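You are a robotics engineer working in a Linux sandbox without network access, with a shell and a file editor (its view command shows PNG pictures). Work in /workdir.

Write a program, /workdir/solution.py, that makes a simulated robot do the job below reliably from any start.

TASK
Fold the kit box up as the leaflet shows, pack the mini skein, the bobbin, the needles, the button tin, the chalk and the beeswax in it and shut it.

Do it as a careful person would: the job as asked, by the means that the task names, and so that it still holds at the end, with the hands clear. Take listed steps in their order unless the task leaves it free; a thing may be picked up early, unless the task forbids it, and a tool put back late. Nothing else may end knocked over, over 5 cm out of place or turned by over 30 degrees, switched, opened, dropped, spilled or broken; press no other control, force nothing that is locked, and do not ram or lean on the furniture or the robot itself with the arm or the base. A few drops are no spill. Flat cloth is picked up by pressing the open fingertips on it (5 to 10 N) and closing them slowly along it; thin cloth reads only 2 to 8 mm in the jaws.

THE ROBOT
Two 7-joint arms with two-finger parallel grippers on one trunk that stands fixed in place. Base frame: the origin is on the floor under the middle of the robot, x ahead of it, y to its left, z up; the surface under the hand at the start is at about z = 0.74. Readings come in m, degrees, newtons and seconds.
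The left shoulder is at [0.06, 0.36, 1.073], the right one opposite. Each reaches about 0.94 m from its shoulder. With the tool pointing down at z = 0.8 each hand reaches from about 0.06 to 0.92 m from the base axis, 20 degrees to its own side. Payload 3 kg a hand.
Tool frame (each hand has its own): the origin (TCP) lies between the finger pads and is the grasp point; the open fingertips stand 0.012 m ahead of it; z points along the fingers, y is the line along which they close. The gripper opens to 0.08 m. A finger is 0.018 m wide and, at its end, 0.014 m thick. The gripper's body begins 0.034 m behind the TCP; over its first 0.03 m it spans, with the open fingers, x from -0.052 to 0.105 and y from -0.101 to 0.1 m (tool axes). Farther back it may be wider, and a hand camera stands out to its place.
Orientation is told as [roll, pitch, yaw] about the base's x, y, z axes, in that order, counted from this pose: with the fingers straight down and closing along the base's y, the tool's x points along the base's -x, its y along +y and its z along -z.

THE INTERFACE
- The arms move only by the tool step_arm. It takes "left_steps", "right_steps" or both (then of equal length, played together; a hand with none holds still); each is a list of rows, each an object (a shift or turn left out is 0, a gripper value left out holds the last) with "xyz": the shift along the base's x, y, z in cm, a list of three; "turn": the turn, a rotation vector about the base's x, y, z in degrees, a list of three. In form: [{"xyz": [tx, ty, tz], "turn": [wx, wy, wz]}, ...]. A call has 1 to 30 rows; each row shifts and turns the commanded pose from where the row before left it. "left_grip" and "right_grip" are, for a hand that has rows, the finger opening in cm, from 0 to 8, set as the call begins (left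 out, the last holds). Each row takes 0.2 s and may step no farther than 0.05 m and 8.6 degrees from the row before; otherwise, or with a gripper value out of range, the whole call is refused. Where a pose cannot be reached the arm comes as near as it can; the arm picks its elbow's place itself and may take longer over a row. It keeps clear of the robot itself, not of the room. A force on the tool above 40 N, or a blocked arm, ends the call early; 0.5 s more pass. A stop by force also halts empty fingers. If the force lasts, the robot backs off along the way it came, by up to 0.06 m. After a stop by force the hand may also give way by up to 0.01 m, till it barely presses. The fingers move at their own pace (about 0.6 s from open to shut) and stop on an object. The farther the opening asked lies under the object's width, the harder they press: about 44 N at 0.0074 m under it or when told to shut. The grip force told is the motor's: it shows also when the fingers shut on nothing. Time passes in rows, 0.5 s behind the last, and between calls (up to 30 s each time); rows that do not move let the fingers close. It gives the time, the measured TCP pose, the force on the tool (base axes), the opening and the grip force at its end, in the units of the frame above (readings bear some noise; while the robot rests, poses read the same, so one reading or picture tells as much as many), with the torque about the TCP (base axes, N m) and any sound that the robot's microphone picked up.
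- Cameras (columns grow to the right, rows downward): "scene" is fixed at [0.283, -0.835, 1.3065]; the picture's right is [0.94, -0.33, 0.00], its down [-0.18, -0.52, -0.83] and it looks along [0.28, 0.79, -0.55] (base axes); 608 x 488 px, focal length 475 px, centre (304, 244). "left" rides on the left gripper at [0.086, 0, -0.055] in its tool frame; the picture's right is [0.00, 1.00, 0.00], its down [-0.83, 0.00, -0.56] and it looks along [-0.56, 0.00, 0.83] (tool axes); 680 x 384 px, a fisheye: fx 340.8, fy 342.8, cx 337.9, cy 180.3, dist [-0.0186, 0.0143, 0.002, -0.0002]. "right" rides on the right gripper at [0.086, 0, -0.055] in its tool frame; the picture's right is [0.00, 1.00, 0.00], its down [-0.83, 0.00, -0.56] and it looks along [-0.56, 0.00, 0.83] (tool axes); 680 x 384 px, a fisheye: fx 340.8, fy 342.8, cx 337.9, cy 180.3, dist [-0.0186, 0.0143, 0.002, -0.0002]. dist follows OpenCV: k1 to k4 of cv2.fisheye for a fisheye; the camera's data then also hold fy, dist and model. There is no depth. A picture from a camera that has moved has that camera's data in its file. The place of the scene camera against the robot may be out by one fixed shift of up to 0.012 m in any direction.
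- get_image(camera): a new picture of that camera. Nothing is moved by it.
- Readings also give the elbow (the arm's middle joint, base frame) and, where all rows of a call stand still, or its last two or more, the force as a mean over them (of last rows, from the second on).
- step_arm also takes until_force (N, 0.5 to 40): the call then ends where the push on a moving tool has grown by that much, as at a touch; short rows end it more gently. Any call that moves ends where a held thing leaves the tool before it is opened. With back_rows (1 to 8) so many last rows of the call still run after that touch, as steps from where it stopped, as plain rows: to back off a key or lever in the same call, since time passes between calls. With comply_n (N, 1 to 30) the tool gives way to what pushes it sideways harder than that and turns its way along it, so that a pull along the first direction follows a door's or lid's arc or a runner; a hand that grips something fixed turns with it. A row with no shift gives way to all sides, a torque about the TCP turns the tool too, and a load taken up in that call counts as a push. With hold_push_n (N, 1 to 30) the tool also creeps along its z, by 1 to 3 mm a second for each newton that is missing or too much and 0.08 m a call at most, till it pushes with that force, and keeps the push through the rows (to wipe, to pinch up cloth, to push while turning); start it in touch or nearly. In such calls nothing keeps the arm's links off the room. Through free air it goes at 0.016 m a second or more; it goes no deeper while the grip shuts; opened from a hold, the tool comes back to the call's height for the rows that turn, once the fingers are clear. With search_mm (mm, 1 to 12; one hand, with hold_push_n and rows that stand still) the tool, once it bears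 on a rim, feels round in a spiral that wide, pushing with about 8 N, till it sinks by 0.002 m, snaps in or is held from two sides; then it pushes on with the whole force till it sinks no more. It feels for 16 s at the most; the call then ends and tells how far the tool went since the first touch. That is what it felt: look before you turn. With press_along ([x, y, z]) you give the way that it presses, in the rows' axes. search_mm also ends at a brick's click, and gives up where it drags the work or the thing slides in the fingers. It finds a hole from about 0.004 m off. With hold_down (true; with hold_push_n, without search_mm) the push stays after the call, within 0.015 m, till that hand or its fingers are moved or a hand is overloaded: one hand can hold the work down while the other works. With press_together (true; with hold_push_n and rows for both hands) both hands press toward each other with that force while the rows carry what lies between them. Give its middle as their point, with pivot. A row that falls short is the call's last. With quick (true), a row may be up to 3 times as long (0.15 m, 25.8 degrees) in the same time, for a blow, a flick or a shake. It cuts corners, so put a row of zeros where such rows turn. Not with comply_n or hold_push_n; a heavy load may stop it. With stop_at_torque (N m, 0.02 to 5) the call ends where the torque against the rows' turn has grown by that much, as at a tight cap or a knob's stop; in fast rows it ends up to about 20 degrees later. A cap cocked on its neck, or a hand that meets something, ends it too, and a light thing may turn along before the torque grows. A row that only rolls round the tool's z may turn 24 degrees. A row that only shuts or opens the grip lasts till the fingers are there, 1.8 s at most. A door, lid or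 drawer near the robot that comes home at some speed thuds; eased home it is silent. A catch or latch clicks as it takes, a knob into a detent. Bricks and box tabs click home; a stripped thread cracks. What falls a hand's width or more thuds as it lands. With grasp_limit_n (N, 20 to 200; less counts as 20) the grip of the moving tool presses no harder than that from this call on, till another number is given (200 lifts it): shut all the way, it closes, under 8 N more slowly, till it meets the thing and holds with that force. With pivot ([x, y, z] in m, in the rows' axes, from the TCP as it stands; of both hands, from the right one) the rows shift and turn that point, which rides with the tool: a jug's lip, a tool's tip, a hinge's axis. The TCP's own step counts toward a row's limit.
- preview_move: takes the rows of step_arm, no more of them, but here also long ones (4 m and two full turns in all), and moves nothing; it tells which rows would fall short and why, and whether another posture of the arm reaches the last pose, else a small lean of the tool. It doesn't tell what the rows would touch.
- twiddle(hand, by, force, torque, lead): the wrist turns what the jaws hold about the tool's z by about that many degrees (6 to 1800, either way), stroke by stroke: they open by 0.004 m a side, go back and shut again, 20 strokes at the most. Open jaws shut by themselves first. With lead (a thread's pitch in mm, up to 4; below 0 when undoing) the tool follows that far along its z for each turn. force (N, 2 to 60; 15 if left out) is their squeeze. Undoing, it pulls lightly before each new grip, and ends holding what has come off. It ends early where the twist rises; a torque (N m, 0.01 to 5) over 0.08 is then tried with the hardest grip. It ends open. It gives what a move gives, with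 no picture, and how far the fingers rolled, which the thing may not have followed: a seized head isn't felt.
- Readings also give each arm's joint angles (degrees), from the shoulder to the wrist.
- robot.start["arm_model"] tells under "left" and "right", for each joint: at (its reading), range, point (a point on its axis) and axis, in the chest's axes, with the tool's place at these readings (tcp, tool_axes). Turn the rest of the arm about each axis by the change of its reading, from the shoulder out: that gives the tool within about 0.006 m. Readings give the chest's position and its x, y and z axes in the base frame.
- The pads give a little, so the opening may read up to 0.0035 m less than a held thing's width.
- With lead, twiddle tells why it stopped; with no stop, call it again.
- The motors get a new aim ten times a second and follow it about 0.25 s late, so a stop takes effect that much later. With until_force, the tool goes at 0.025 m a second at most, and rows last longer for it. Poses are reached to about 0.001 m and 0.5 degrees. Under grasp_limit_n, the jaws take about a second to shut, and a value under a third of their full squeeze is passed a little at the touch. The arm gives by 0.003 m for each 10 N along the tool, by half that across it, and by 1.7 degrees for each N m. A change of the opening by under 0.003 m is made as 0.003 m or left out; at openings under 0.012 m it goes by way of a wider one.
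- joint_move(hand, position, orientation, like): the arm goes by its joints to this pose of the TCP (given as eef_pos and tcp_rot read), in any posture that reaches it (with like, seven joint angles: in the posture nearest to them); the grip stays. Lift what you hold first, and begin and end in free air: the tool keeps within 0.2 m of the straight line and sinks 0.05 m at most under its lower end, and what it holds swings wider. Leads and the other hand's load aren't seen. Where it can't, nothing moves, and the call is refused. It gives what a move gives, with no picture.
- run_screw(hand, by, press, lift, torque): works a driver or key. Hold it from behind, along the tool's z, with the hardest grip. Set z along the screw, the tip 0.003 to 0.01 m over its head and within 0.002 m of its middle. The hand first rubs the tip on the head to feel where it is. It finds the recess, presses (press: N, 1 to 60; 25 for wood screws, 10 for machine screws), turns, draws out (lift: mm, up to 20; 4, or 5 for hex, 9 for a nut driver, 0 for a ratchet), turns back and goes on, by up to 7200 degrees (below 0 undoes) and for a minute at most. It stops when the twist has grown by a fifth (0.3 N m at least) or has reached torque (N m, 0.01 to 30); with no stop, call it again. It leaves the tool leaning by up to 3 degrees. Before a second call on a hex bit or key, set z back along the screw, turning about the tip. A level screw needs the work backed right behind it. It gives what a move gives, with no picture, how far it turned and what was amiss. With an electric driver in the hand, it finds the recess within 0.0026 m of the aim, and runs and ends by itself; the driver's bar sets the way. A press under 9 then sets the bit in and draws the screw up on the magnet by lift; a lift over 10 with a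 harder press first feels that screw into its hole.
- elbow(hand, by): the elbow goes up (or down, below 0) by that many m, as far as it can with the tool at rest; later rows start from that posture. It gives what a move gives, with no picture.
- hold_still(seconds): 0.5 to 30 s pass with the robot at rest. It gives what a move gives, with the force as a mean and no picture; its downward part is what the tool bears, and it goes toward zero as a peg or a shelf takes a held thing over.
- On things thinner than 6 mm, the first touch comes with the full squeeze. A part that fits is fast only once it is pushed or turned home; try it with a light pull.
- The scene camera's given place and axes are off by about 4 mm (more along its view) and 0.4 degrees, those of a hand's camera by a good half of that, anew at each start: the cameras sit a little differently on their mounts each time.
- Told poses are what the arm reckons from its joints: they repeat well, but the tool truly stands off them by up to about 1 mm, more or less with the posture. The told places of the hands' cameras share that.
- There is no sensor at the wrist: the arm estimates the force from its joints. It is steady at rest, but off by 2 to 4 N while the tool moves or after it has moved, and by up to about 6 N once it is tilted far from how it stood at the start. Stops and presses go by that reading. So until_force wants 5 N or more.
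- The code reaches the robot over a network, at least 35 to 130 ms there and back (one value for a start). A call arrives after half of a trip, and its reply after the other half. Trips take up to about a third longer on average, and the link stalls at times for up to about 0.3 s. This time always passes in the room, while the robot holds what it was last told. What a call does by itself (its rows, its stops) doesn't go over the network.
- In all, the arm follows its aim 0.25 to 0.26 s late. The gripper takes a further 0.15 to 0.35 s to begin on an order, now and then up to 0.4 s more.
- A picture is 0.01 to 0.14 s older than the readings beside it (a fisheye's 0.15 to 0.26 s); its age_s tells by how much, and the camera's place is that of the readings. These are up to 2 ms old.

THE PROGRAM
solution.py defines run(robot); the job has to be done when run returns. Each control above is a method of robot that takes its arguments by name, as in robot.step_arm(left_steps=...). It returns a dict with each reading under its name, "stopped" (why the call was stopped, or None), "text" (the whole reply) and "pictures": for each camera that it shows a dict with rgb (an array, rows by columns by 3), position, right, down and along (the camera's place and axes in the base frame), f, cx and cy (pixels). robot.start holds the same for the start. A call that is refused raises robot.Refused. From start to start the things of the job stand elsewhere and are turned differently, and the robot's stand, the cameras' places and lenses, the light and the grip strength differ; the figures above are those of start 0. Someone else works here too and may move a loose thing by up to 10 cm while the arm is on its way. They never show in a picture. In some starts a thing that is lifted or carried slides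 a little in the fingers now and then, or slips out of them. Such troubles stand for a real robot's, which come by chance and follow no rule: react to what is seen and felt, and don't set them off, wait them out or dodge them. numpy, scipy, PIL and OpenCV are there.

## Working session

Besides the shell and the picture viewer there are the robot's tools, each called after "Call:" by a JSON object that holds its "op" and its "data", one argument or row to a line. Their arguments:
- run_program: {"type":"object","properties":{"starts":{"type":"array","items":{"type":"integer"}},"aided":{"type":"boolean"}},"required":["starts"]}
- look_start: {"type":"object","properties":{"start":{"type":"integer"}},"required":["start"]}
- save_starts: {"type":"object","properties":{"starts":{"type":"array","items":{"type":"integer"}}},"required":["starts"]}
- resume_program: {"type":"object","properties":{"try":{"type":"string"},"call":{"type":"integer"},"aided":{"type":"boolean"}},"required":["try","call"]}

Start 0 reads:
t: 0.0
left_eef_pos: [0.5168, 0.3972, 1.0688]
left_tcp_rot: [0.0, 0.0, 0.0]
left_ft_force: [0.0, 0.0, 0.0]
left_wrist_torque: [0.0, 0.0, 0.0]
left_gripper_width: 0.0801
left_gripper_force: 0.0
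left_joint angles: [-3.6, -15.1, -1.0, 135.6, -0.3, 59.5, -4.5]
left_elbow: [0.058, 0.3609, 1.4002]
right_eef_pos: [0.6484, -0.0306, 0.979]
right_tcp_rot: [0.0, 0.0, 0.0]
right_ft_force: [0.0, 0.0, 0.0]
right_wrist_torque: [0.0, 0.0, 0.0]
right_gripper_width: 0.0801
right_gripper_force: 0.1
right_joint angles: [25.5, 27.0, 4.4, 94.8, -2.3, 58.4, 30.7]
right_elbow: [0.2532, -0.261, 1.317]
chest position: [0.0, -0.0001, 1.0728]
chest axes: [[1.0, -0.0004, 0.0], [0.0004, 1.0, 0.0], [0.0, 0.0, 1.0]]
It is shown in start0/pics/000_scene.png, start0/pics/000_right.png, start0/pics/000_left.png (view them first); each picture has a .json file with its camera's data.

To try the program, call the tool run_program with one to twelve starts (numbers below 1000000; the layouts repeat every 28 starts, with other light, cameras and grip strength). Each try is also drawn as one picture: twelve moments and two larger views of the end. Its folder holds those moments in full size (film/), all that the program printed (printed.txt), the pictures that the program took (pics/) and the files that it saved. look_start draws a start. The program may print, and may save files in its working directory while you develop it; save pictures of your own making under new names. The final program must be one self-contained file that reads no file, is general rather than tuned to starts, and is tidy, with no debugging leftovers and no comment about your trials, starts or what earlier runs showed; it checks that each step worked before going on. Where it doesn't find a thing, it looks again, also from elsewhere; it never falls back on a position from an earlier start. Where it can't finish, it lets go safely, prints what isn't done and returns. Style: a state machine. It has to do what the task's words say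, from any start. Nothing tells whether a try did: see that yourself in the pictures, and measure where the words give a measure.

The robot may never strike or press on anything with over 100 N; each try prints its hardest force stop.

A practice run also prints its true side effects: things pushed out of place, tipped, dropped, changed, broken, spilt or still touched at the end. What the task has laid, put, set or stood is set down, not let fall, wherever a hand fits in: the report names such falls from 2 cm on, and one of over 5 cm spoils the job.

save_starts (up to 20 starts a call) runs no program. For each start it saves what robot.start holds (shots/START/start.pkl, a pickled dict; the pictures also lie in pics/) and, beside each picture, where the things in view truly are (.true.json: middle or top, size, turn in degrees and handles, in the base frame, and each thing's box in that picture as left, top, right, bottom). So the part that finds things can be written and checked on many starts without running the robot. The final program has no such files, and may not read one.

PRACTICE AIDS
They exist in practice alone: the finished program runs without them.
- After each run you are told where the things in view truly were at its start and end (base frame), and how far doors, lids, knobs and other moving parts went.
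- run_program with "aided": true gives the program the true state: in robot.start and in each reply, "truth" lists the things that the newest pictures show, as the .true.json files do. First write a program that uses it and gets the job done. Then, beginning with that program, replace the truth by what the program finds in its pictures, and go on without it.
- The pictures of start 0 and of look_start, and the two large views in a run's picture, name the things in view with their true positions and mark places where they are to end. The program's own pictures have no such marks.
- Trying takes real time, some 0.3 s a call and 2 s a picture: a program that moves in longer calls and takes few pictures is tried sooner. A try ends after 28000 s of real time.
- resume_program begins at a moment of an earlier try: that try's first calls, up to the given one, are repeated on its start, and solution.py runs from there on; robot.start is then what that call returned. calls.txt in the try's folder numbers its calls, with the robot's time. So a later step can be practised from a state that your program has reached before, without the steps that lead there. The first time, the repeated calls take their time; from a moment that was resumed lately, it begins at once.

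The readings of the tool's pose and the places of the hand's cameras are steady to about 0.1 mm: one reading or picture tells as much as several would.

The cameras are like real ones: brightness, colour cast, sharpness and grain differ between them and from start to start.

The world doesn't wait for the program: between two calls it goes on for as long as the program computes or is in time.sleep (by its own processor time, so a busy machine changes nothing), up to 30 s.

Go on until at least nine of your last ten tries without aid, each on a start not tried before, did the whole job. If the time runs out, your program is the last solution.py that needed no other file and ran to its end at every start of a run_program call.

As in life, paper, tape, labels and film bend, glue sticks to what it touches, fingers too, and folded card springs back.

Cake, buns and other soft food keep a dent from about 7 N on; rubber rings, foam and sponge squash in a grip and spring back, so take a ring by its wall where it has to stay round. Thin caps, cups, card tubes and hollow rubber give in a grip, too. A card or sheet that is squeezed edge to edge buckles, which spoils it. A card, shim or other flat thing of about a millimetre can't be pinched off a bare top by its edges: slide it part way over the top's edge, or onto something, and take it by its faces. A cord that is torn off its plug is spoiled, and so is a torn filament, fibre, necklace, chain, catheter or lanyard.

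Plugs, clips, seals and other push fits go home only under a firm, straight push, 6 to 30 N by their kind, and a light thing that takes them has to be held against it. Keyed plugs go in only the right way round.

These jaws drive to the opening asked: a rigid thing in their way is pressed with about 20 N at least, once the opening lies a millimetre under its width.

```bash
cd /workdir; ls -laR . | head -50; cat start0/pics/*.json; nproc; free -g; python3 -c "import cv2, scipy, numpy; print(cv2.__version__, scipy.__version__, numpy.__version__)"
```

```text
.:
total 16
drwxr-xr-x  4 agent agent 4096 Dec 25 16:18 .
drwxr-xr-x 22 root  root  4096 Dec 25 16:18 ..
drwxr-xr-x  2 agent agent 4096 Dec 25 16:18 pics
drwxr-xr-x  3 agent agent 4096 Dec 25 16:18 start0

./pics:
total 8
drwxr-xr-x 2 agent agent 4096 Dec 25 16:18 .
drwxr-xr-x 4 agent agent 4096 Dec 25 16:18 ..

./start0:
total 12
drwxr-xr-x 3 agent agent 4096 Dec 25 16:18 .
drwxr-xr-x 4 agent agent 4096 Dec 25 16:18 ..
drwxr-xr-x 2 agent agent 4096 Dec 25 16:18 pics

./start0/pics:
total 1140
drwxr-xr-x 2 agent agent   4096 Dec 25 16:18 .
drwxr-xr-x 3 agent agent   4096 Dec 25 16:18 ..
-rw-r--r-- 1 agent agent    273 Jan  1  1970 000_left.json
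-rw-r--r-- 1 agent agent 344529 Jan  1  1970 000_left.png
-rw-r--r-- 1 agent agent    274 Jan  1  1970 000_right.json
-rw-r--r-- 1 agent agent 360276 Jan  1  1970 000_right.png
-rw-r--r-- 1 agent agent    197 Jan  1  1970 000_scene.json
-rw-r--r-- 1 agent agent 435858 Jan  1  1970 000_scene.png
{"position": [0.4314, 0.3973, 1.1238], "right": [0.0005, 1.0, -0.0006], "down": [0.8276, -0.0001, 0.5613], "along": [0.5613, -0.0008, -0.8276], "f": 340.8, "cx": 337.9, "cy": 180.3, "fy": 342.8, "dist": [-0.0186, 0.0143, 0.002, -0.0002], "model": "fisheye", "age_s": 0.209}{"position": [0.5635, -0.0303, 1.0344], "right": [0.0003, 1.0, -0.0004], "down": [0.8274, -0.0001, 0.5616], "along": [0.5616, -0.0005, -0.8274], "f": 340.8, "cx": 337.9, "cy": 180.3, "fy": 342.8, "dist": [-0.0186, 0.0143, 0.002, -0.0002], "model": "fisheye", "age_s": 0.181}{"position": [0.283, -0.835, 1.3065], "right": [0.9436, -0.3312, 0.0], "down": [-0.1825, -0.5198, -0.8346], "along": [0.2764, 0.7875, -0.5509], "f": 474.7, "cx": 304.0, "cy": 244.0, "age_s": 0.102}2
               total        used        free      shared  buff/cache   available
Mem:               3           0           3           0           0           3
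Swap:              0           0           0
4.12.0 1.16.1 2.3.5
```

View /workdir/start0/pics/000_scene.png

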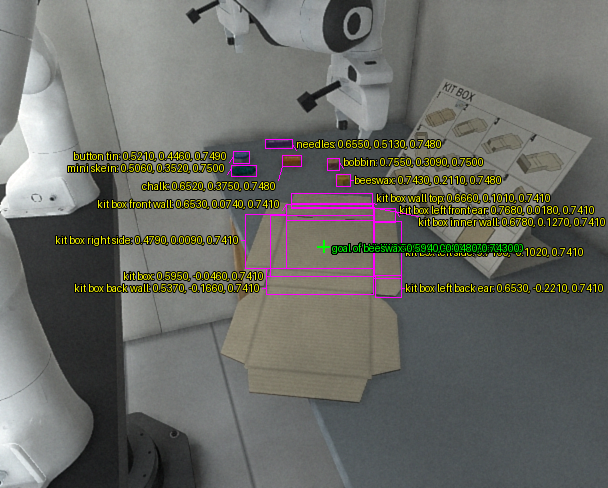

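View /workdir/start0/pics/000_right.png

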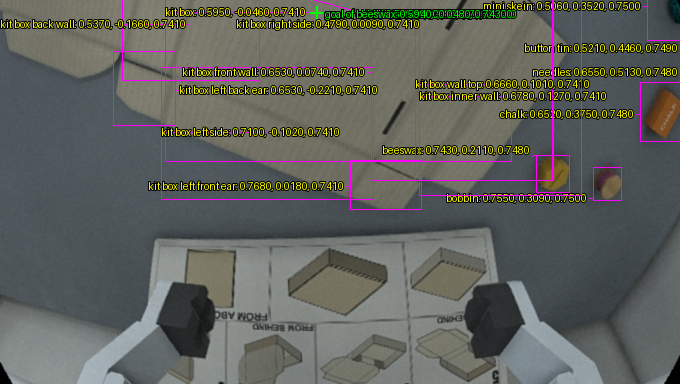

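View /workdir/start0/pics/000_left.png

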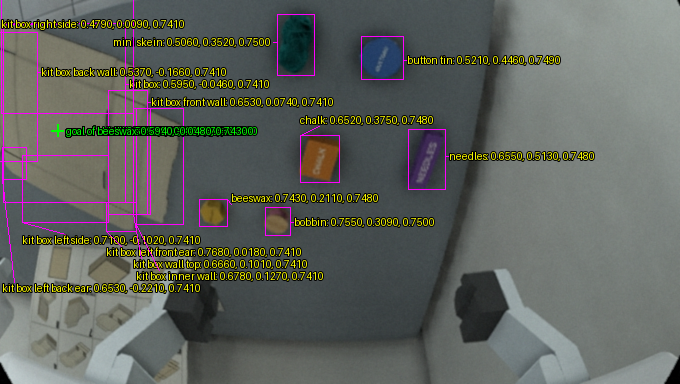

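Call:
{"op": "save_starts", "data": {
  "starts": [0,1,2,3,4,5,6,7,8,9,10,11,12,13,14,15,16,17,18,19]
}}

```text
shots/0: start.pkl, pics/000_scene.true.json, pics/000_right.true.json, pics/000_left.true.json
shots/1: start.pkl, pics/000_scene.true.json, pics/000_right.true.json, pics/000_left.true.json
shots/2: start.pkl, pics/000_scene.true.json, pics/000_right.true.json, pics/000_left.true.json
shots/3: start.pkl, pics/000_scene.true.json, pics/000_right.true.json, pics/000_left.true.json
shots/4: start.pkl, pics/000_scene.true.json, pics/000_right.true.json, pics/000_left.true.json
shots/5: start.pkl, pics/000_scene.true.json, pics/000_right.true.json, pics/000_left.true.json
shots/6: start.pkl, pics/000_scene.true.json, pics/000_right.true.json, pics/000_left.true.json
shots/7: start.pkl, pics/000_scene.true.json, pics/000_right.true.json, pics/000_left.true.json
shots/8: start.pkl, pics/000_scene.true.json, pics/000_right.true.json, pics/000_left.true.json
shots/9: start.pkl, pics/000_scene.true.json, pics/000_right.true.json, pics/000_left.true.json
shots/10: start.pkl, pics/000_scene.true.json, pics/000_right.true.json, pics/000_left.true.json
shots/11: start.pkl, pics/000_scene.true.json, pics/000_right.true.json, pics/000_left.true.json
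shots/12: start.pkl, pics/000_scene.true.json, pics/000_right.true.json, pics/000_left.true.json
shots/13: start.pkl, pics/000_scene.true.json, pics/000_right.true.json, pics/000_left.true.json
shots/14: start.pkl, pics/000_scene.true.json, pics/000_right.true.json, pics/000_left.true.json
shots/15: start.pkl, pics/000_scene.true.json, pics/000_right.true.json, pics/000_left.true.json
shots/16: start.pkl, pics/000_scene.true.json, pics/000_right.true.json, pics/000_left.true.json
shots/17: start.pkl, pics/000_scene.true.json, pics/000_right.true.json, pics/000_left.true.json
shots/18: start.pkl, pics/000_scene.true.json, pics/000_right.true.json, pics/000_left.true.json
shots/19: start.pkl, pics/000_scene.true.json, pics/000_right.true.json, pics/000_left.true.json
```

Call:
{"op": "save_starts", "data": {
  "starts": [20,21,22,23,24,25,26,27]
}}

```text
shots/20: start.pkl, pics/000_scene.true.json, pics/000_right.true.json, pics/000_left.true.json
shots/21: start.pkl, pics/000_scene.true.json, pics/000_right.true.json, pics/000_left.true.json
shots/22: start.pkl, pics/000_scene.true.json, pics/000_right.true.json, pics/000_left.true.json
shots/23: start.pkl, pics/000_scene.true.json, pics/000_right.true.json, pics/000_left.true.json
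shots/24: start.pkl, pics/000_scene.true.json, pics/000_right.true.json, pics/000_left.true.json
shots/25: start.pkl, pics/000_scene.true.json, pics/000_right.true.json, pics/000_left.true.json
shots/26: start.pkl, pics/000_scene.true.json, pics/000_right.true.json, pics/000_left.true.json
shots/27: start.pkl, pics/000_scene.true.json, pics/000_right.true.json, pics/000_left.true.json
```

```bash
cd /workdir; ls shots/0 shots/0/pics; cat shots/0/pics/000_scene.true.json; python3 -c "
import pickle
d=pickle.load(open('shots/0/start.pkl','rb'))
for k,v in d.items():
    if k!='pictures': print(k, ':', v)
"
```

```text
shots/0:
pics
start.pkl

shots/0/pics:
000_left.json
000_left.png
000_left.true.json
000_right.json
000_right.png
000_right.true.json
000_scene.json
000_scene.png
000_scene.true.json
{"time_s": 0.0, "things": [{"name": "kit box", "centre": [0.595, -0.046, 0.741], "size": [0.203, 0.213, 0.003], "yaw": 154.0, "tilt": 0, "foot_top_z": [0.74, 0.743], "box": [270, 215, 374, 276]}, {"name": "mini skein", "centre": [0.506, 0.352, 0.75], "size": [0.035, 0.065, 0.02], "yaw": 78.0, "tilt": 0, "foot_top_z": [0.74, 0.76], "box": [231, 165, 256, 176]}, {"name": "kit box inside", "top": [0.594, -0.048, 0.743], "size": [0.176, 0.176], "yaw": 154.0}, {"name": "bobbin", "centre": [0.755, 0.309, 0.75], "size": [0.034, 0.034, 0.021], "yaw": -61.0, "tilt": 0, "foot_top_z": [0.74, 0.761], "box": [327, 158, 339, 170]}, {"name": "needles", "centre": [0.655, 0.513, 0.748], "size": [0.024, 0.08, 0.016], "yaw": 79.0, "tilt": 0, "foot_top_z": [0.74, 0.756], "box": [265, 139, 292, 148]}, {"name": "button tin", "centre": [0.521, 0.446, 0.749], "size": [0.046, 0.046, 0.018], "yaw": 160.0, "tilt": 0, "foot_top_z": [0.74, 0.758], "box": [233, 151, 249, 163]}, {"name": "chalk", "centre": [0.652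, 0.375, 0.748], "size": [0.04, 0.052, 0.017], "yaw": 75.0, "tilt": 0, "foot_top_z": [0.74, 0.757], "box": [282, 155, 301, 166]}, {"name": "beeswax", "centre": [0.743, 0.211, 0.748], "size": [0.04, 0.035, 0.017], "yaw": 160.0, "tilt": 0, "foot_top_z": [0.74, 0.757], "box": [336, 174, 350, 186]}, {"name": "kit box left side", "centre": [0.71, -0.102, 0.741], "moves": "turns", "axis": [-0.43, -0.9, 0.0], "pivot": [0.686, -0.09, 0.741], "now": 0.0, "shut_open": [90.0, 0.0], "box": [373, 221, 401, 278]}, {"name": "kit box front wall", "centre": [0.653, 0.074, 0.741], "moves": "turns", "axis": [0.9, -0.43, 0.0], "pivot": [0.641, 0.05, 0.741], "now": -0.0, "shut_open": [90.0, 0.0], "box": [286, 204, 373, 220]}, {"name": "kit box left front ear", "centre": [0.768, 0.018, 0.741], "handles": [[0.768, 0.043, 0.741]], "moves": "turns", "axis": [0.9, -0.43, 0.0], "pivot": [0.756, -0.009, 0.741], "now": -0.0, "shut_open": [90.0, 0.0], "box": [374, 208, 395, 222]}, {"name": "kit box wall top", "centre": [0.666, 0.101, 0.741], "moves": "turns", "axis": [0.9, -0.43, 0.0], "pivot": [0.664, 0.098, 0.741], "now": -0.0, "shut_open": [90.0, 0.0], "box": [291, 203, 372, 208]}, {"name": "kit box inner wall", "centre": [0.678, 0.127, 0.741], "handles": [[0.686, 0.144, 0.741]], "moves": "turns", "axis": [0.9, -0.43, 0.0], "pivot": [0.667, 0.104, 0.741], "now": -0.0, "shut_open": [90.0, 0.0], "box": [291, 193, 372, 207]}, {"name": "kit box right side", "centre": [0.479, 0.009, 0.741], "moves": "turns", "axis": [0.43, 0.9, 0.0], "pivot": [0.503, -0.002, 0.741], "now": 0.0, "shut_open": [90.0, 0.0], "box": [245, 214, 286, 268]}, {"name": "kit box back wall", "centre": [0.537, -0.166, 0.741], "moves": "turns", "axis": [-0.9, 0.43, 0.0], "pivot": [0.549, -0.142, 0.741], "now": -0.0, "shut_open": [90.0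, 0.0], "box": [266, 268, 373, 294]}, {"name": "kit box left back ear", "centre": [0.653, -0.221, 0.741], "handles": [[0.634, -0.237, 0.741]], "moves": "turns", "axis": [-0.9, 0.43, 0.0], "pivot": [0.666, -0.195, 0.741], "now": 0.0, "shut_open": [90.0, 0.0], "box": [375, 275, 401, 297]}]}stopped : None
text : t: 0.0
left_eef_pos: [0.5168, 0.3972, 1.0688]
left_tcp_rot: [0.0, 0.0, 0.0]
left_ft_force: [0.0, 0.0, 0.0]
left_wrist_torque: [0.0, 0.0, 0.0]
left_gripper_width: 0.0801
left_gripper_force: 0.0
left_joint angles: [-3.6, -15.1, -1.0, 135.6, -0.3, 59.5, -4.5]
left_elbow: [0.058, 0.3609, 1.4002]
right_eef_pos: [0.6484, -0.0306, 0.979]
right_tcp_rot: [0.0, 0.0, 0.0]
right_ft_force: [0.0, 0.0, 0.0]
right_wrist_torque: [0.0, 0.0, 0.0]
right_gripper_width: 0.0801
right_gripper_force: 0.1
right_joint angles: [25.5, 27.0, 4.4, 94.8, -2.3, 58.4, 30.7]
right_elbow: [0.2532, -0.261, 1.317]
chest position: [0.0, -0.0001, 1.0728]
chest axes: [[1.0, -0.0004, 0.0], [0.0004, 1.0, 0.0], [0.0, 0.0, 1.0]]
t : 0.0
left_eef_pos : [0.5168, 0.3972, 1.0688]
left_tcp_rot : [0.0, 0.0, 0.0]
left_ft_force : [0.0, 0.0, 0.0]
left_wrist_torque : [0.0, 0.0, 0.0]
left_gripper_width : 0.0801
left_gripper_force : 0.0
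left_joint angles : [-3.6, -15.1, -1.0, 135.6, -0.3, 59.5, -4.5]
left_elbow : [0.058, 0.3609, 1.4002]
right_eef_pos : [0.6484, -0.0306, 0.979]
right_tcp_rot : [0.0, 0.0, 0.0]
right_ft_force : [0.0, 0.0, 0.0]
right_wrist_torque : [0.0, 0.0, 0.0]
right_gripper_width : 0.0801
right_gripper_force : 0.1
right_joint angles : [25.5, 27.0, 4.4, 94.8, -2.3, 58.4, 30.7]
right_elbow : [0.2532, -0.261, 1.317]
chest position : [0.0, -0.0001, 1.0728]
chest axes : [[1.0, -0.0004, 0.0], [0.0004, 1.0, 0.0], [0.0, 0.0, 1.0]]
arm_model : {'left': {'at': [-3.61, -15.07, -1.04, 135.56, -0.31, 59.52, -4.47], 'range': [[-164.0, 164.0], [-99.0, 99.0], [-164.0, 164.0], [6.0, 174.0], [-164.0, 164.0], [-33.0, 179.0], [-209.0, 119.0]], 'point': [[0.06, 0.36, 0.0], [0.06, 0.36, 0.0], [-0.022, 0.3548, 0.3051], [0.0574, 0.3613, 0.3266], [0.429, 0.3907, 0.2028], [0.429, 0.3907, 0.2028], [0.5167, 0.3975, 0.0958]], 'axis': [[0.0, 0.0, -1.0], [-0.0629, 0.998, 0.0], [0.2595, 0.0164, -0.9656], [-0.0804, 0.9968, -0.0047], [-0.8591, -0.0669, 0.5075], [-0.0776, 0.997, -0.0001], [0.0003, 0.0001, 1.0]], 'slides': [False, False, False, False, False, False, False], 'tcp': [0.5167, 0.3975, -0.0042], 'tool_axes': [[-1.0, 0.0003, 0.0003], [0.0003, 1.0, -0.0001], [-0.0003, -0.0001, -1.0]]}, 'right': {'at': [25.53, 26.95, 4.38, 94.76, -2.32, 58.38, 30.66], 'range': [[-164.0, 164.0], [-99.0, 99.0], [-164.0, 164.0], [6.0, 174.0], [-164.0, 164.0], [-33.0, 179.0], [-209.0, 119.0]], 'point': [[0.06, -0.36, 0.0], [0.06, -0.36, 0.0], [0.1892, -0.2983, 0.2817], [0.2527, -0.261, 0.2444], [0.5729, -0.0751, 0.1132], [0.5729, -0.0751, 0.1132], [0.6486, -0.0302, 0.0062]], 'axis': [[0.0, 0.0, 1.0], [-0.431, 0.9024, 0.0], [0.409, 0.1953, 0.8914], [-0.4911, 0.8704, 0.0346], [0.7325, 0.4341, -0.5244], [-0.5098, 0.8603, 0.0002], [-0.0002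, 0.0001, -1.0]], 'slides': [False, False, False, False, False, False, False], 'tcp': [0.6485, -0.0302, -0.0938], 'tool_axes': [[-1.0, 0.0001, 0.0002], [0.0001, 1.0, 0.0001], [-0.0002, 0.0001, -1.0]]}}
```

```bash
cd /workdir; cat > mont.py <<'E'
import sys, cv2, numpy as np
def mont(files, cols, scale=1.0, labels=None):
    ims=[cv2.imread(f) if isinstance(f,str) else f for f in files]
    ims=[cv2.resize(i,None,fx=scale,fy=scale,interpolation=cv2.INTER_AREA if scale<1 else cv2.INTER_CUBIC) for i in ims]
    h=max(i.shape[0] for i in ims); w=max(i.shape[1] for i in ims)
    rows=(len(ims)+cols-1)//cols
    M=np.zeros((rows*h,cols*w,3),np.uint8)
    for k,i in enumerate(ims):
        r,c=divmod(k,cols); M[r*h:r*h+i.shape[0],c*w:c*w+i.shape[1]]=i
        if labels: cv2.putText(M,str(labels[k]),(c*w+4,r*h+16),0,0.5,(0,255,255),1)
    return M
if __name__=='__main__':
    out=sys.argv[1]; cols=int(sys.argv[2]); sc=float(sys.argv[3]); fs=sys.argv[4:]
    cv2.imwrite(out,mont(fs,cols,sc,[f[-28:] for f in fs]))
E
mkdir -p v; python3 mont.py v/m1.png 4 0.75 $(for i in $(seq 0 11); do echo shots/$i/pics/000_scene.png; done)
python3 mont.py v/m2.png 4 0.75 $(for i in $(seq 12 27); do echo shots/$i/pics/000_scene.png; done)
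python3 - <<'E'
import json,pickle
for i in range(28):
    T={}
    for c in ['scene','left','right']:
        for t in json.load(open(f'/workdir/shots/{i}/pics/000_{c}.true.json'))['things']:
            T[t['name']]=t
    d=pickle.load(open(f'/workdir/shots/{i}/start.pkl','rb'))
    b=T.get('kit box')
    print(i,b['centre'],b['size'],b['yaw'],d['left_eef_pos'],d['right_eef_pos'], d['pictures']['scene']['position'])
    print('    ',[(n,T[n]['centre'][:2]) for n in ['mini skein','bobbin','needles','button tin','chalk','beeswax'] if n in T], [n for n in T if not n.startswith('kit box') and n not in ['mini skein','bobbin','needles','button tin','chalk','beeswax']])
E
```

```text
0 [0.595, -0.046, 0.741] [0.203, 0.213, 0.003] 154.0 [0.5168, 0.3972, 1.0688] [0.6484, -0.0306, 0.979] [ 0.283  -0.835   1.3065]
     [('mini skein', [0.506, 0.352]), ('bobbin', [0.755, 0.309]), ('needles', [0.655, 0.513]), ('button tin', [0.521, 0.446]), ('chalk', [0.652, 0.375]), ('beeswax', [0.743, 0.211])] []
1 [0.615, -0.036, 0.741] [0.203, 0.213, 0.003] -169.0 [0.5694, 0.3767, 0.9835] [0.583, -0.1201, 0.9838] [0.3022 0.0665 1.8098]
     [('mini skein', [0.592, 0.271]), ('bobbin', [0.716, 0.333]), ('needles', [0.686, 0.264]), ('button tin', [0.484, 0.418]), ('chalk', [0.81, 0.222]), ('beeswax', [0.721, 0.189])] []
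2 [0.547, 0.022, 0.741] [0.203, 0.213, 0.003] 153.0 [0.4284, 0.4279, 1.0292] [0.5251, -0.0055, 1.0028] [ 0.067  -0.6309  1.4405]
     [('mini skein', [0.725, 0.389]), ('bobbin', [0.635, 0.399]), ('needles', [0.63, 0.307]), ('button tin', [0.43, 0.315]), ('chalk', [0.506, 0.438]), ('beeswax', [0.372, 0.237])] []
3 [0.449, -0.016, 0.741] [0.203, 0.213, 0.003] -170.0 [0.4561, 0.4928, 0.9847] [0.6566, -0.0252, 1.0203] [ 0.2369 -0.7458  1.374 ]
     [('mini skein', [0.423, 0.367]), ('bobbin', [0.57, 0.231]), ('needles', [0.495, 0.485]), ('button tin', [0.612, 0.448]), ('chalk', [0.524, 0.372]), ('beeswax', [0.42, 0.254])] []
4 [0.468, -0.138, 0.741] [0.203, 0.213, 0.003] 176.0 [0.3929, 0.3989, 1.0175] [0.4809, -0.069, 0.9943] [ 0.11   -0.7247  1.536 ]
     [('mini skein', [0.401, 0.396]), ('bobbin', [0.351, 0.313]), ('needles', [0.694, 0.34]), ('button tin', [0.436, 0.3]), ('chalk', [0.418, 0.217]), ('beeswax', [0.568, 0.26])] []
5 [0.52, -0.049, 0.741] [0.203, 0.213, 0.003] -178.0 [0.3856, 0.4233, 1.0537] [0.5281, 0.025, 1.0615] [ 0.2074 -0.7138  1.4476]
     [('mini skein', [0.419, 0.186]), ('bobbin', [0.54, 0.451]), ('needles', [0.577, 0.351]), ('button tin', [0.641, 0.221]), ('chalk', [0.461, 0.264]), ('beeswax', [0.628, 0.452])] []
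6 [0.549, -0.043, 0.741] [0.203, 0.213, 0.003] 169.0 [0.5156, 0.3645, 1.0217] [0.4067, -0.0583, 1.0499] [ 0.2263 -0.7309  1.4458]
     [('mini skein', [0.634, 0.226]), ('bobbin', [0.36, 0.139]), ('needles', [0.544, 0.37]), ('button tin', [0.454, 0.265]), ('chalk', [0.631, 0.32]), ('beeswax', [0.705, 0.213])] []
7 [0.564, -0.014, 0.741] [0.203, 0.213, 0.003] 165.0 [0.39, 0.3902, 1.0294] [0.5986, 0.0333, 1.0142] [ 0.2764 -0.5397  1.6247]
     [('mini skein', [0.628, 0.507]), ('bobbin', [0.54, 0.315]), ('needles', [0.428, 0.253]), ('button tin', [0.501, 0.397]), ('chalk', [0.407, 0.427]), ('beeswax', [0.726, 0.347])] []
8 [0.411, -0.091, 0.741] [0.203, 0.213, 0.003] -179.0 [0.3974, 0.3949, 1.0068] [0.5575, -0.0022, 1.0233] [ 0.008  -0.9064  1.1369]
     [('mini skein', [0.574, 0.408]), ('bobbin', [0.512, 0.262]), ('needles', [0.619, 0.303]), ('button tin', [0.337, 0.179]), ('chalk', [0.436, 0.33]), ('beeswax', [0.334, 0.309])] []
9 [0.522, 0.031, 0.741] [0.203, 0.213, 0.003] 172.0 [0.4231, 0.4434, 0.9878] [0.5688, 0.0244, 0.9805] [ 0.2087 -0.7532  1.2268]
     [('mini skein', [0.523, 0.395]), ('bobbin', [0.643, 0.49]), ('needles', [0.531, 0.5]), ('button tin', [0.707, 0.324]), ('chalk', [0.415, 0.302]), ('beeswax', [0.604, 0.315])] []
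10 [0.525, -0.114, 0.741] [0.203, 0.213, 0.003] 166.0 [0.5949, 0.3572, 1.0519] [0.6306, -0.1246, 1.0423] [ 0.4042 -0.6741  1.6414]
     [('mini skein', [0.465, 0.385]), ('bobbin', [0.71, 0.31]), ('needles', [0.596, 0.283]), ('button tin', [0.502, 0.259]), ('chalk', [0.751, 0.188]), ('beeswax', [0.464, 0.142])] []
11 [0.656, -0.079, 0.741] [0.203, 0.213, 0.003] 163.0 [0.5186, 0.3254, 1.0417] [0.4086, -0.0402, 1.0683] [-0.0328 -1.0033  1.5219]
     [('mini skein', [0.557, 0.268]), ('bobbin', [0.7, 0.392]), ('needles', [0.645, 0.273]), ('button tin', [0.509, 0.16]), ('chalk', [0.614, 0.365]), ('beeswax', [0.657, 0.179])] []
12 [0.486, -0.038, 0.741] [0.203, 0.213, 0.003] 178.0 [0.3864, 0.405, 1.0004] [0.4847, 0.0267, 1.062] [ 0.094  -0.735   1.3802]
     [('mini skein', [0.305, 0.254]), ('bobbin', [0.594, 0.265]), ('needles', [0.473, 0.248]), ('button tin', [0.401, 0.323]), ('chalk', [0.465, 0.412]), ('beeswax', [0.627, 0.35])] []
13 [0.503, -0.155, 0.741] [0.203, 0.213, 0.003] 173.0 [0.5593, 0.3672, 1.0083] [0.5513, -0.1065, 1.0397] [-0.0194 -0.793   1.4308]
     [('mini skein', [0.448, 0.413]), ('bobbin', [0.644, 0.28]), ('needles', [0.482, 0.185]), ('button tin', [0.347, 0.142]), ('chalk', [0.362, 0.317]), ('beeswax', [0.593, 0.397])] []
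14 [0.415, -0.053, 0.741] [0.203, 0.213, 0.003] -149.0 [0.5029, 0.4151, 1.0533] [0.6291, -0.0214, 1.0805] [0.1431 0.2022 1.7804]
     [('mini skein', [0.431, 0.234]), ('bobbin', [0.27, 0.186]), ('needles', [0.512, 0.358]), ('button tin', [0.424, 0.336]), ('chalk', [0.329, 0.279]), ('beeswax', [0.645, 0.178])] []
15 [0.457, -0.117, 0.741] [0.203, 0.213, 0.003] 167.0 [0.4952, 0.4242, 1.05] [0.4822, -0.0555, 1.0235] [-0.3603 -1.4044  1.765 ]
     [('mini skein', [0.347, 0.186]), ('bobbin', [0.487, 0.275]), ('needles', [0.588, 0.428]), ('button tin', [0.307, 0.424]), ('chalk', [0.508, 0.347]), ('beeswax', [0.508, 0.201])] []
16 [0.701, -0.059, 0.741] [0.203, 0.213, 0.003] -176.0 [0.4874, 0.428, 1.0076] [0.6424, -0.0331, 1.0201] [-0.0375 -1.0672  1.3336]
     [('mini skein', [0.614, 0.342]), ('bobbin', [0.695, 0.419]), ('needles', [0.535, 0.427]), ('button tin', [0.511, 0.162]), ('chalk', [0.663, 0.513]), ('beeswax', [0.519, 0.253])] []
17 [0.39, -0.028, 0.741] [0.203, 0.213, 0.003] 180.0 [0.2996, 0.4377, 1.0818] [0.4787, 0.0789, 1.0462] [ 0.0611 -0.6588  1.477 ]
     [('mini skein', [0.378, 0.307]), ('bobbin', [0.335, 0.394]), ('needles', [0.418, 0.424]), ('button tin', [0.512, 0.305]), ('chalk', [0.543, 0.21]), ('beeswax', [0.298, 0.285])] []
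18 [0.464, -0.003, 0.741] [0.203, 0.213, 0.003] 172.0 [0.4956, 0.4365, 0.9915] [0.5823, -0.0112, 1.0228] [-0.0462 -0.8147  1.0675]
     [('mini skein', [0.528, 0.267]), ('bobbin', [0.305, 0.244]), ('needles', [0.429, 0.327]), ('button tin', [0.345, 0.39]), ('chalk', [0.572, 0.404]), ('beeswax', [0.636, 0.256])] []
19 [0.595, -0.059, 0.741] [0.203, 0.213, 0.003] -160.0 [0.3717, 0.382, 1.0161] [0.4834, -0.0482, 1.0349] [ 0.1835 -0.4942  1.596 ]
     [('mini skein', [0.781, 0.396]), ('bobbin', [0.627, 0.273]), ('needles', [0.594, 0.364]), ('button tin', [0.565, 0.217]), ('chalk', [0.714, 0.273]), ('beeswax', [0.635, 0.462])] []
20 [0.415, -0.021, 0.741] [0.203, 0.213, 0.003] -172.0 [0.3681, 0.4176, 1.0812] [0.4833, 0.0438, 1.0425] [ 0.2977 -1.1151  1.518 ]
     [('mini skein', [0.332, 0.289]), ('bobbin', [0.385, 0.375]), ('needles', [0.476, 0.441]), ('button tin', [0.569, 0.345]), ('chalk', [0.451, 0.277]), ('beeswax', [0.638, 0.348])] []
21 [0.527, -0.071, 0.741] [0.203, 0.213, 0.003] 149.0 [0.4495, 0.4422, 1.0473] [0.6858, -0.127, 0.9821] [0.2487 0.1743 1.8259]
     [('mini skein', [0.645, 0.201]), ('bobbin', [0.55, 0.224]), ('needles', [0.623, 0.387]), ('button tin', [0.38, 0.26]), ('chalk', [0.448, 0.303]), ('beeswax', [0.475, 0.233])] []
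22 [0.589, -0.073, 0.741] [0.203, 0.213, 0.003] 150.0 [0.4528, 0.3843, 1.0485] [0.512, -0.0913, 1.0649] [ 0.2641 -0.7868  1.4201]
     [('mini skein', [0.679, 0.216]), ('bobbin', [0.534, 0.284]), ('needles', [0.718, 0.306]), ('button tin', [0.438, 0.313]), ('chalk', [0.492, 0.182]), ('beeswax', [0.638, 0.378])] []
23 [0.535, -0.03, 0.741] [0.203, 0.213, 0.003] 167.0 [0.5762, 0.3787, 1.0777] [0.4796, -0.0735, 0.986] [ 0.4766 -0.8444  1.3913]
     [('mini skein', [0.723, 0.301]), ('bobbin', [0.551, 0.266]), ('needles', [0.802, 0.282]), ('button tin', [0.433, 0.227]), ('chalk', [0.69, 0.203]), ('beeswax', [0.612, 0.264])] []
24 [0.449, 0.038, 0.741] [0.203, 0.213, 0.003] -177.0 [0.4238, 0.4917, 1.0135] [0.5698, 0.0355, 0.9819] [0.1041 0.0322 1.7956]
     [('mini skein', [0.5, 0.329]), ('bobbin', [0.285, 0.255]), ('needles', [0.49, 0.413]), ('button tin', [0.362, 0.356]), ('chalk', [0.639, 0.312]), ('beeswax', [0.472, 0.505])] []
25 [0.549, -0.07, 0.741] [0.203, 0.213, 0.003] 165.0 [0.5018, 0.3438, 1.0524] [0.4839, -0.0366, 0.9995] [ 0.3923 -0.8524  1.3576]
     [('mini skein', [0.564, 0.226]), ('bobbin', [0.676, 0.188]), ('needles', [0.423, 0.205]), ('button tin', [0.493, 0.368]), ('chalk', [0.569, 0.376]), ('beeswax', [0.478, 0.201])] []
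26 [0.454, -0.079, 0.741] [0.203, 0.213, 0.003] -168.0 [0.4345, 0.4973, 1.0606] [0.5487, -0.0316, 1.0082] [ 0.0281 -0.6968  1.454 ]
     [('mini skein', [0.541, 0.215]), ('bobbin', [0.437, 0.364]), ('needles', [0.336, 0.238]), ('button tin', [0.334, 0.327]), ('chalk', [0.527, 0.308]), ('beeswax', [0.67, 0.344])] []
27 [0.506, -0.125, 0.741] [0.203, 0.213, 0.003] 167.0 [0.4151, 0.3772, 1.0223] [0.4827, -0.0512, 1.0087] [ 0.1729 -0.7725  1.5787]
     [('mini skein', [0.549, 0.172]), ('bobbin', [0.393, 0.387]), ('needles', [0.541, 0.363]), ('button tin', [0.346, 0.453]), ('chalk', [0.382, 0.273]), ('beeswax', [0.399, 0.169])] []
```

View /workdir/v/m1.png

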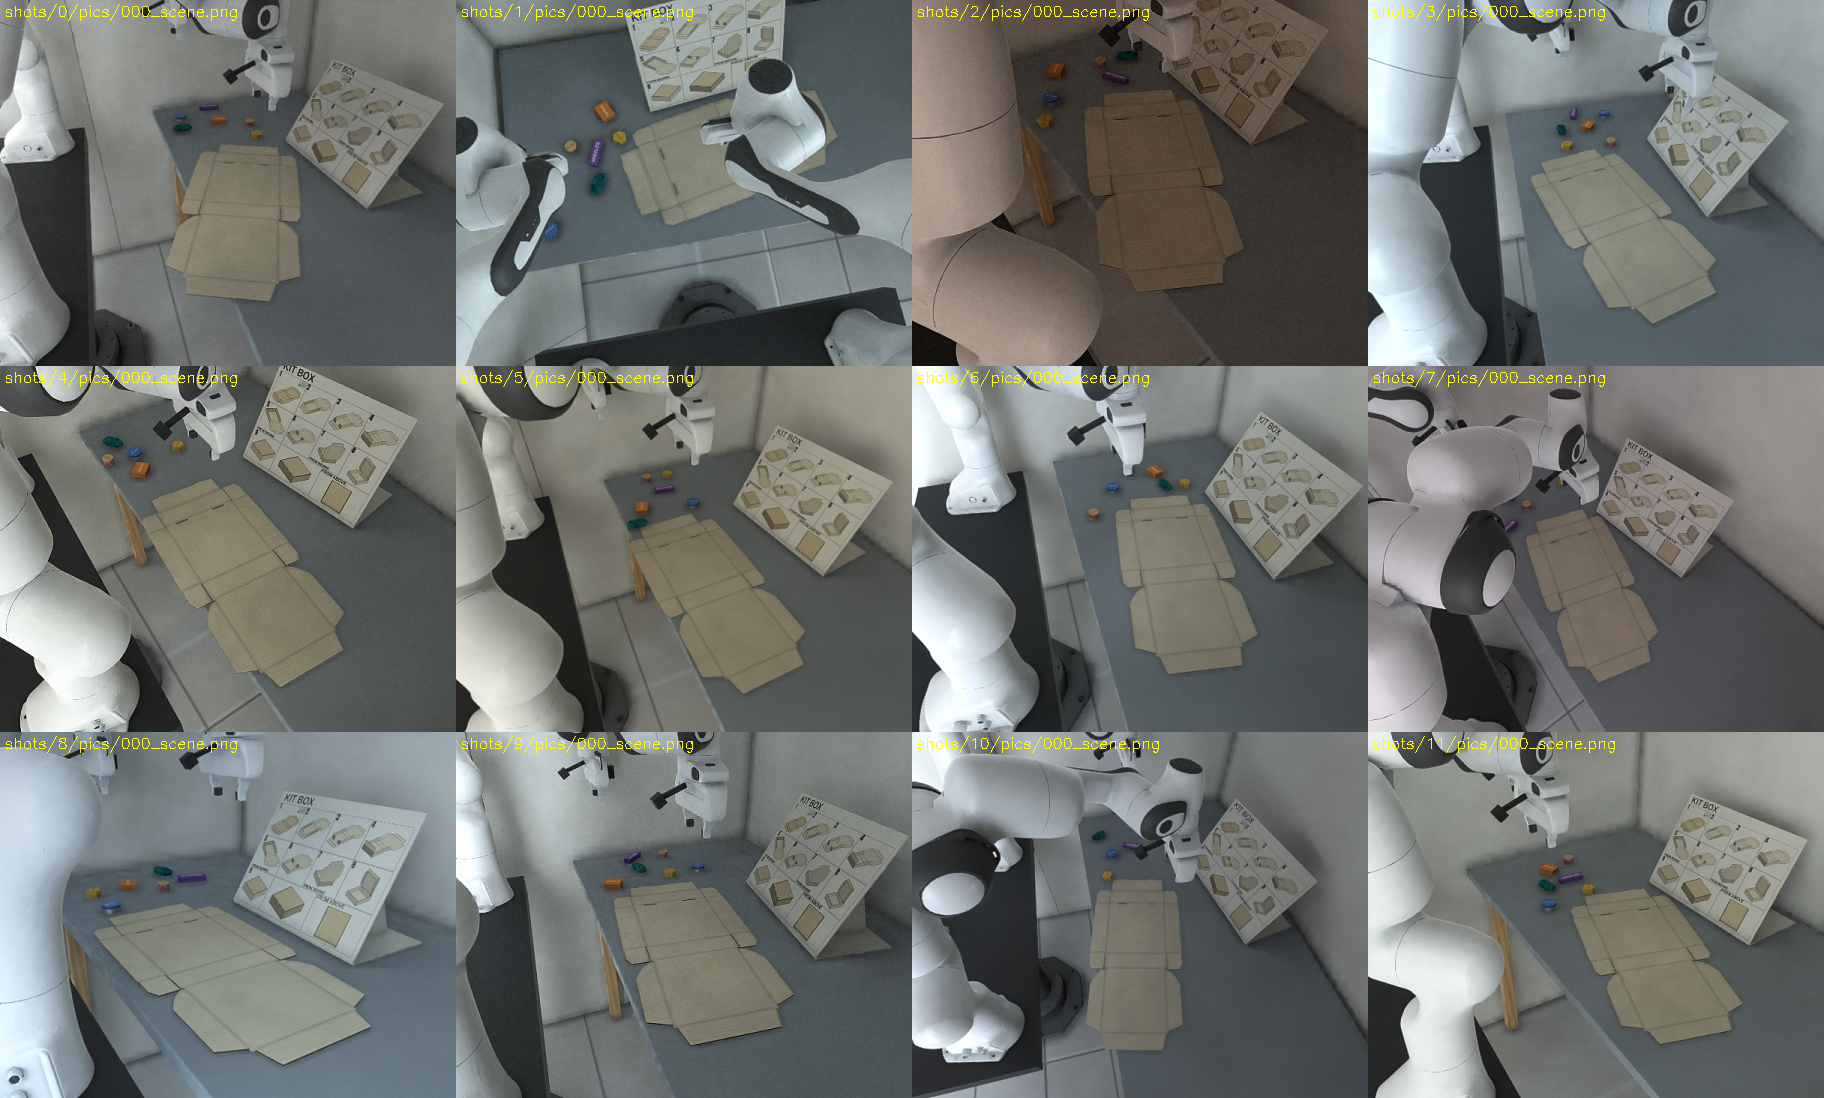

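View /workdir/v/m2.png

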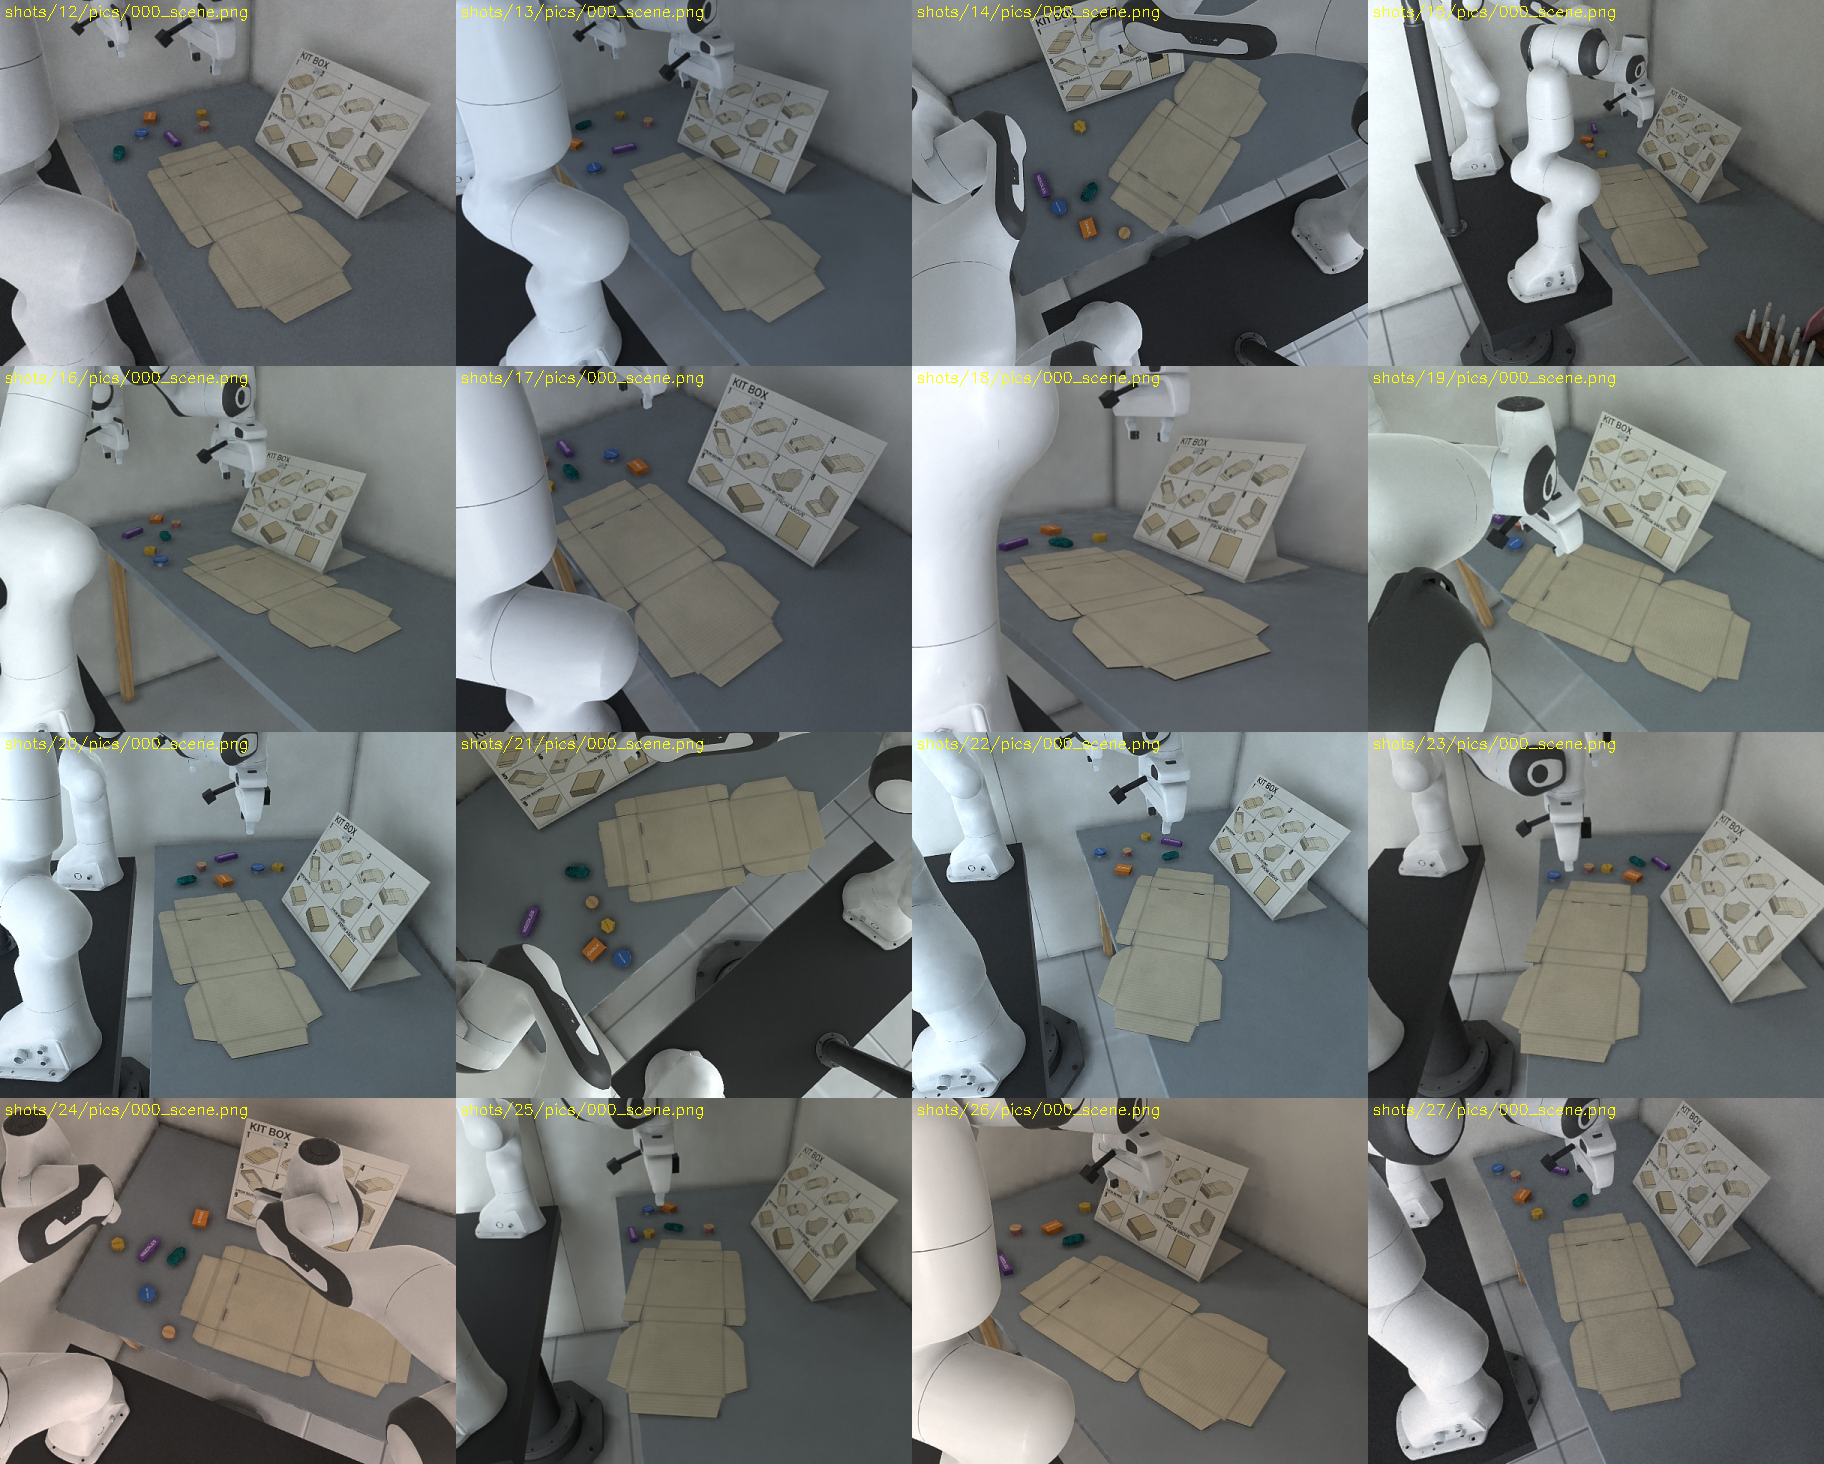

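```bash
cd /workdir; python3 - <<'E'
import json,pickle,cv2
for i in [17,1,14,21]:
    T={}
    for c in ['scene','left','right']:
        for t in json.load(open(f'/workdir/shots/{i}/pics/000_{c}.true.json'))['things']:
            T[t['name']]=t
    if i==17:
      for n,t in T.items():
        t.pop('box',None); print(t)
    print(i, list(T))
im=cv2.imread('shots/17/pics/000_scene.png')
cv2.imwrite('v/a.png',cv2.resize(im[0:280,290:600],None,fx=4,fy=4,interpolation=cv2.INTER_CUBIC))
E
python3 mont.py v/m3.png 2 1 shots/{17,4,8,18,20,13}/pics/000_right.png
```

```text
{'name': 'kit box', 'centre': [0.39, -0.028, 0.741], 'size': [0.203, 0.213, 0.003], 'yaw': 180.0, 'tilt': 0, 'foot_top_z': [0.74, 0.743]}
{'name': 'mini skein', 'centre': [0.378, 0.307, 0.75], 'size': [0.035, 0.065, 0.02], 'yaw': -179.0, 'tilt': 0, 'foot_top_z': [0.74, 0.76]}
{'name': 'kit box inside', 'top': [0.39, -0.029, 0.743], 'size': [0.176, 0.176], 'yaw': 180.0}
{'name': 'bobbin', 'centre': [0.335, 0.394, 0.75], 'size': [0.034, 0.034, 0.021], 'yaw': 33.0, 'tilt': 0, 'foot_top_z': [0.74, 0.761]}
{'name': 'needles', 'centre': [0.418, 0.424, 0.748], 'size': [0.024, 0.08, 0.016], 'yaw': 176.0, 'tilt': 0, 'foot_top_z': [0.74, 0.756]}
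{'name': 'button tin', 'centre': [0.512, 0.305, 0.749], 'size': [0.046, 0.046, 0.018], 'yaw': -69.0, 'tilt': 0, 'foot_top_z': [0.74, 0.758]}
{'name': 'chalk', 'centre': [0.543, 0.21, 0.748], 'size': [0.04, 0.052, 0.017], 'yaw': -179.0, 'tilt': 0, 'foot_top_z': [0.74, 0.757]}
{'name': 'beeswax', 'centre': [0.298, 0.285, 0.748], 'size': [0.04, 0.035, 0.017], 'yaw': 73.0, 'tilt': 0, 'foot_top_z': [0.74, 0.757]}
{'name': 'kit box left front ear', 'centre': [0.519, 0.104, 0.741], 'handles': [[0.508, 0.127, 0.741]], 'moves': 'turns', 'axis': [1.0, 0.0, 0.0], 'pivot': [0.519, 0.075, 0.741], 'now': -0.0, 'shut_open': [90.0, 0.0]}
{'name': 'kit box front wall', 'centre': [0.391, 0.106, 0.741], 'moves': 'turns', 'axis': [1.0, 0.0, 0.0], 'pivot': [0.391, 0.079, 0.741], 'now': -0.0, 'shut_open': [90.0, 0.0]}
{'name': 'kit box wall top', 'centre': [0.391, 0.136, 0.741], 'moves': 'turns', 'axis': [1.0, 0.0, 0.0], 'pivot': [0.391, 0.132, 0.741], 'now': -0.0, 'shut_open': [90.0, 0.0]}
{'name': 'kit box left side', 'centre': [0.518, -0.028, 0.741], 'moves': 'turns', 'axis': [0.0, -1.0, 0.0], 'pivot': [0.492, -0.028, 0.741], 'now': 0.0, 'shut_open': [90.0, 0.0]}
{'name': 'kit box inner wall', 'centre': [0.391, 0.165, 0.741], 'handles': [[0.391, 0.183, 0.741]], 'moves': 'turns', 'axis': [1.0, 0.0, 0.0], 'pivot': [0.391, 0.139, 0.741], 'now': 0.0, 'shut_open': [90.0, 0.0]}
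{'name': 'kit box right front ear', 'centre': [0.263, 0.106, 0.741], 'handles': [[0.267, 0.128, 0.741]], 'moves': 'turns', 'axis': [1.0, 0.0, 0.0], 'pivot': [0.262, 0.076, 0.741], 'now': -0.0, 'shut_open': [90.0, 0.0]}
{'name': 'kit box right side', 'centre': [0.262, -0.027, 0.741], 'moves': 'turns', 'axis': [0.0, 1.0, 0.0], 'pivot': [0.289, -0.027, 0.741], 'now': 0.0, 'shut_open': [90.0, 0.0]}
{'name': 'kit box left back ear', 'centre': [0.518, -0.161, 0.741], 'handles': [[0.507, -0.183, 0.741]], 'moves': 'turns', 'axis': [-1.0, 0.0, 0.0], 'pivot': [0.518, -0.131, 0.741], 'now': 0.0, 'shut_open': [90.0, 0.0]}
17 ['kit box', 'mini skein', 'kit box inside', 'bobbin', 'needles', 'button tin', 'chalk', 'beeswax', 'kit box left front ear', 'kit box front wall', 'kit box wall top', 'kit box left side', 'kit box inner wall', 'kit box right front ear', 'kit box right side', 'kit box left back ear']
1 ['kit box', 'mini skein', 'kit box inside', 'bobbin', 'needles', 'button tin', 'chalk', 'beeswax', 'kit box back wall', 'kit box right back ear', 'kit box right side', 'kit box left back ear', 'kit box lid', 'kit box left side', 'kit box right lid wing', 'kit box front wall']
14 ['kit box', 'mini skein', 'kit box inside', 'bobbin', 'needles', 'button tin', 'chalk', 'beeswax', 'kit box leaflet', 'kit box left back ear', 'kit box left side', 'kit box left lid wing', 'kit box back wall', 'kit box left front ear', 'kit box lid', 'kit box front wall']
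21 ['kit box', 'mini skein', 'kit box inside', 'bobbin', 'needles', 'button tin', 'chalk', 'beeswax', 'kit box left side', 'kit box left front ear', 'kit box leaflet', 'kit box left back ear', 'kit box front wall', 'kit box wall top', 'kit box inner wall', 'kit box back wall']
```

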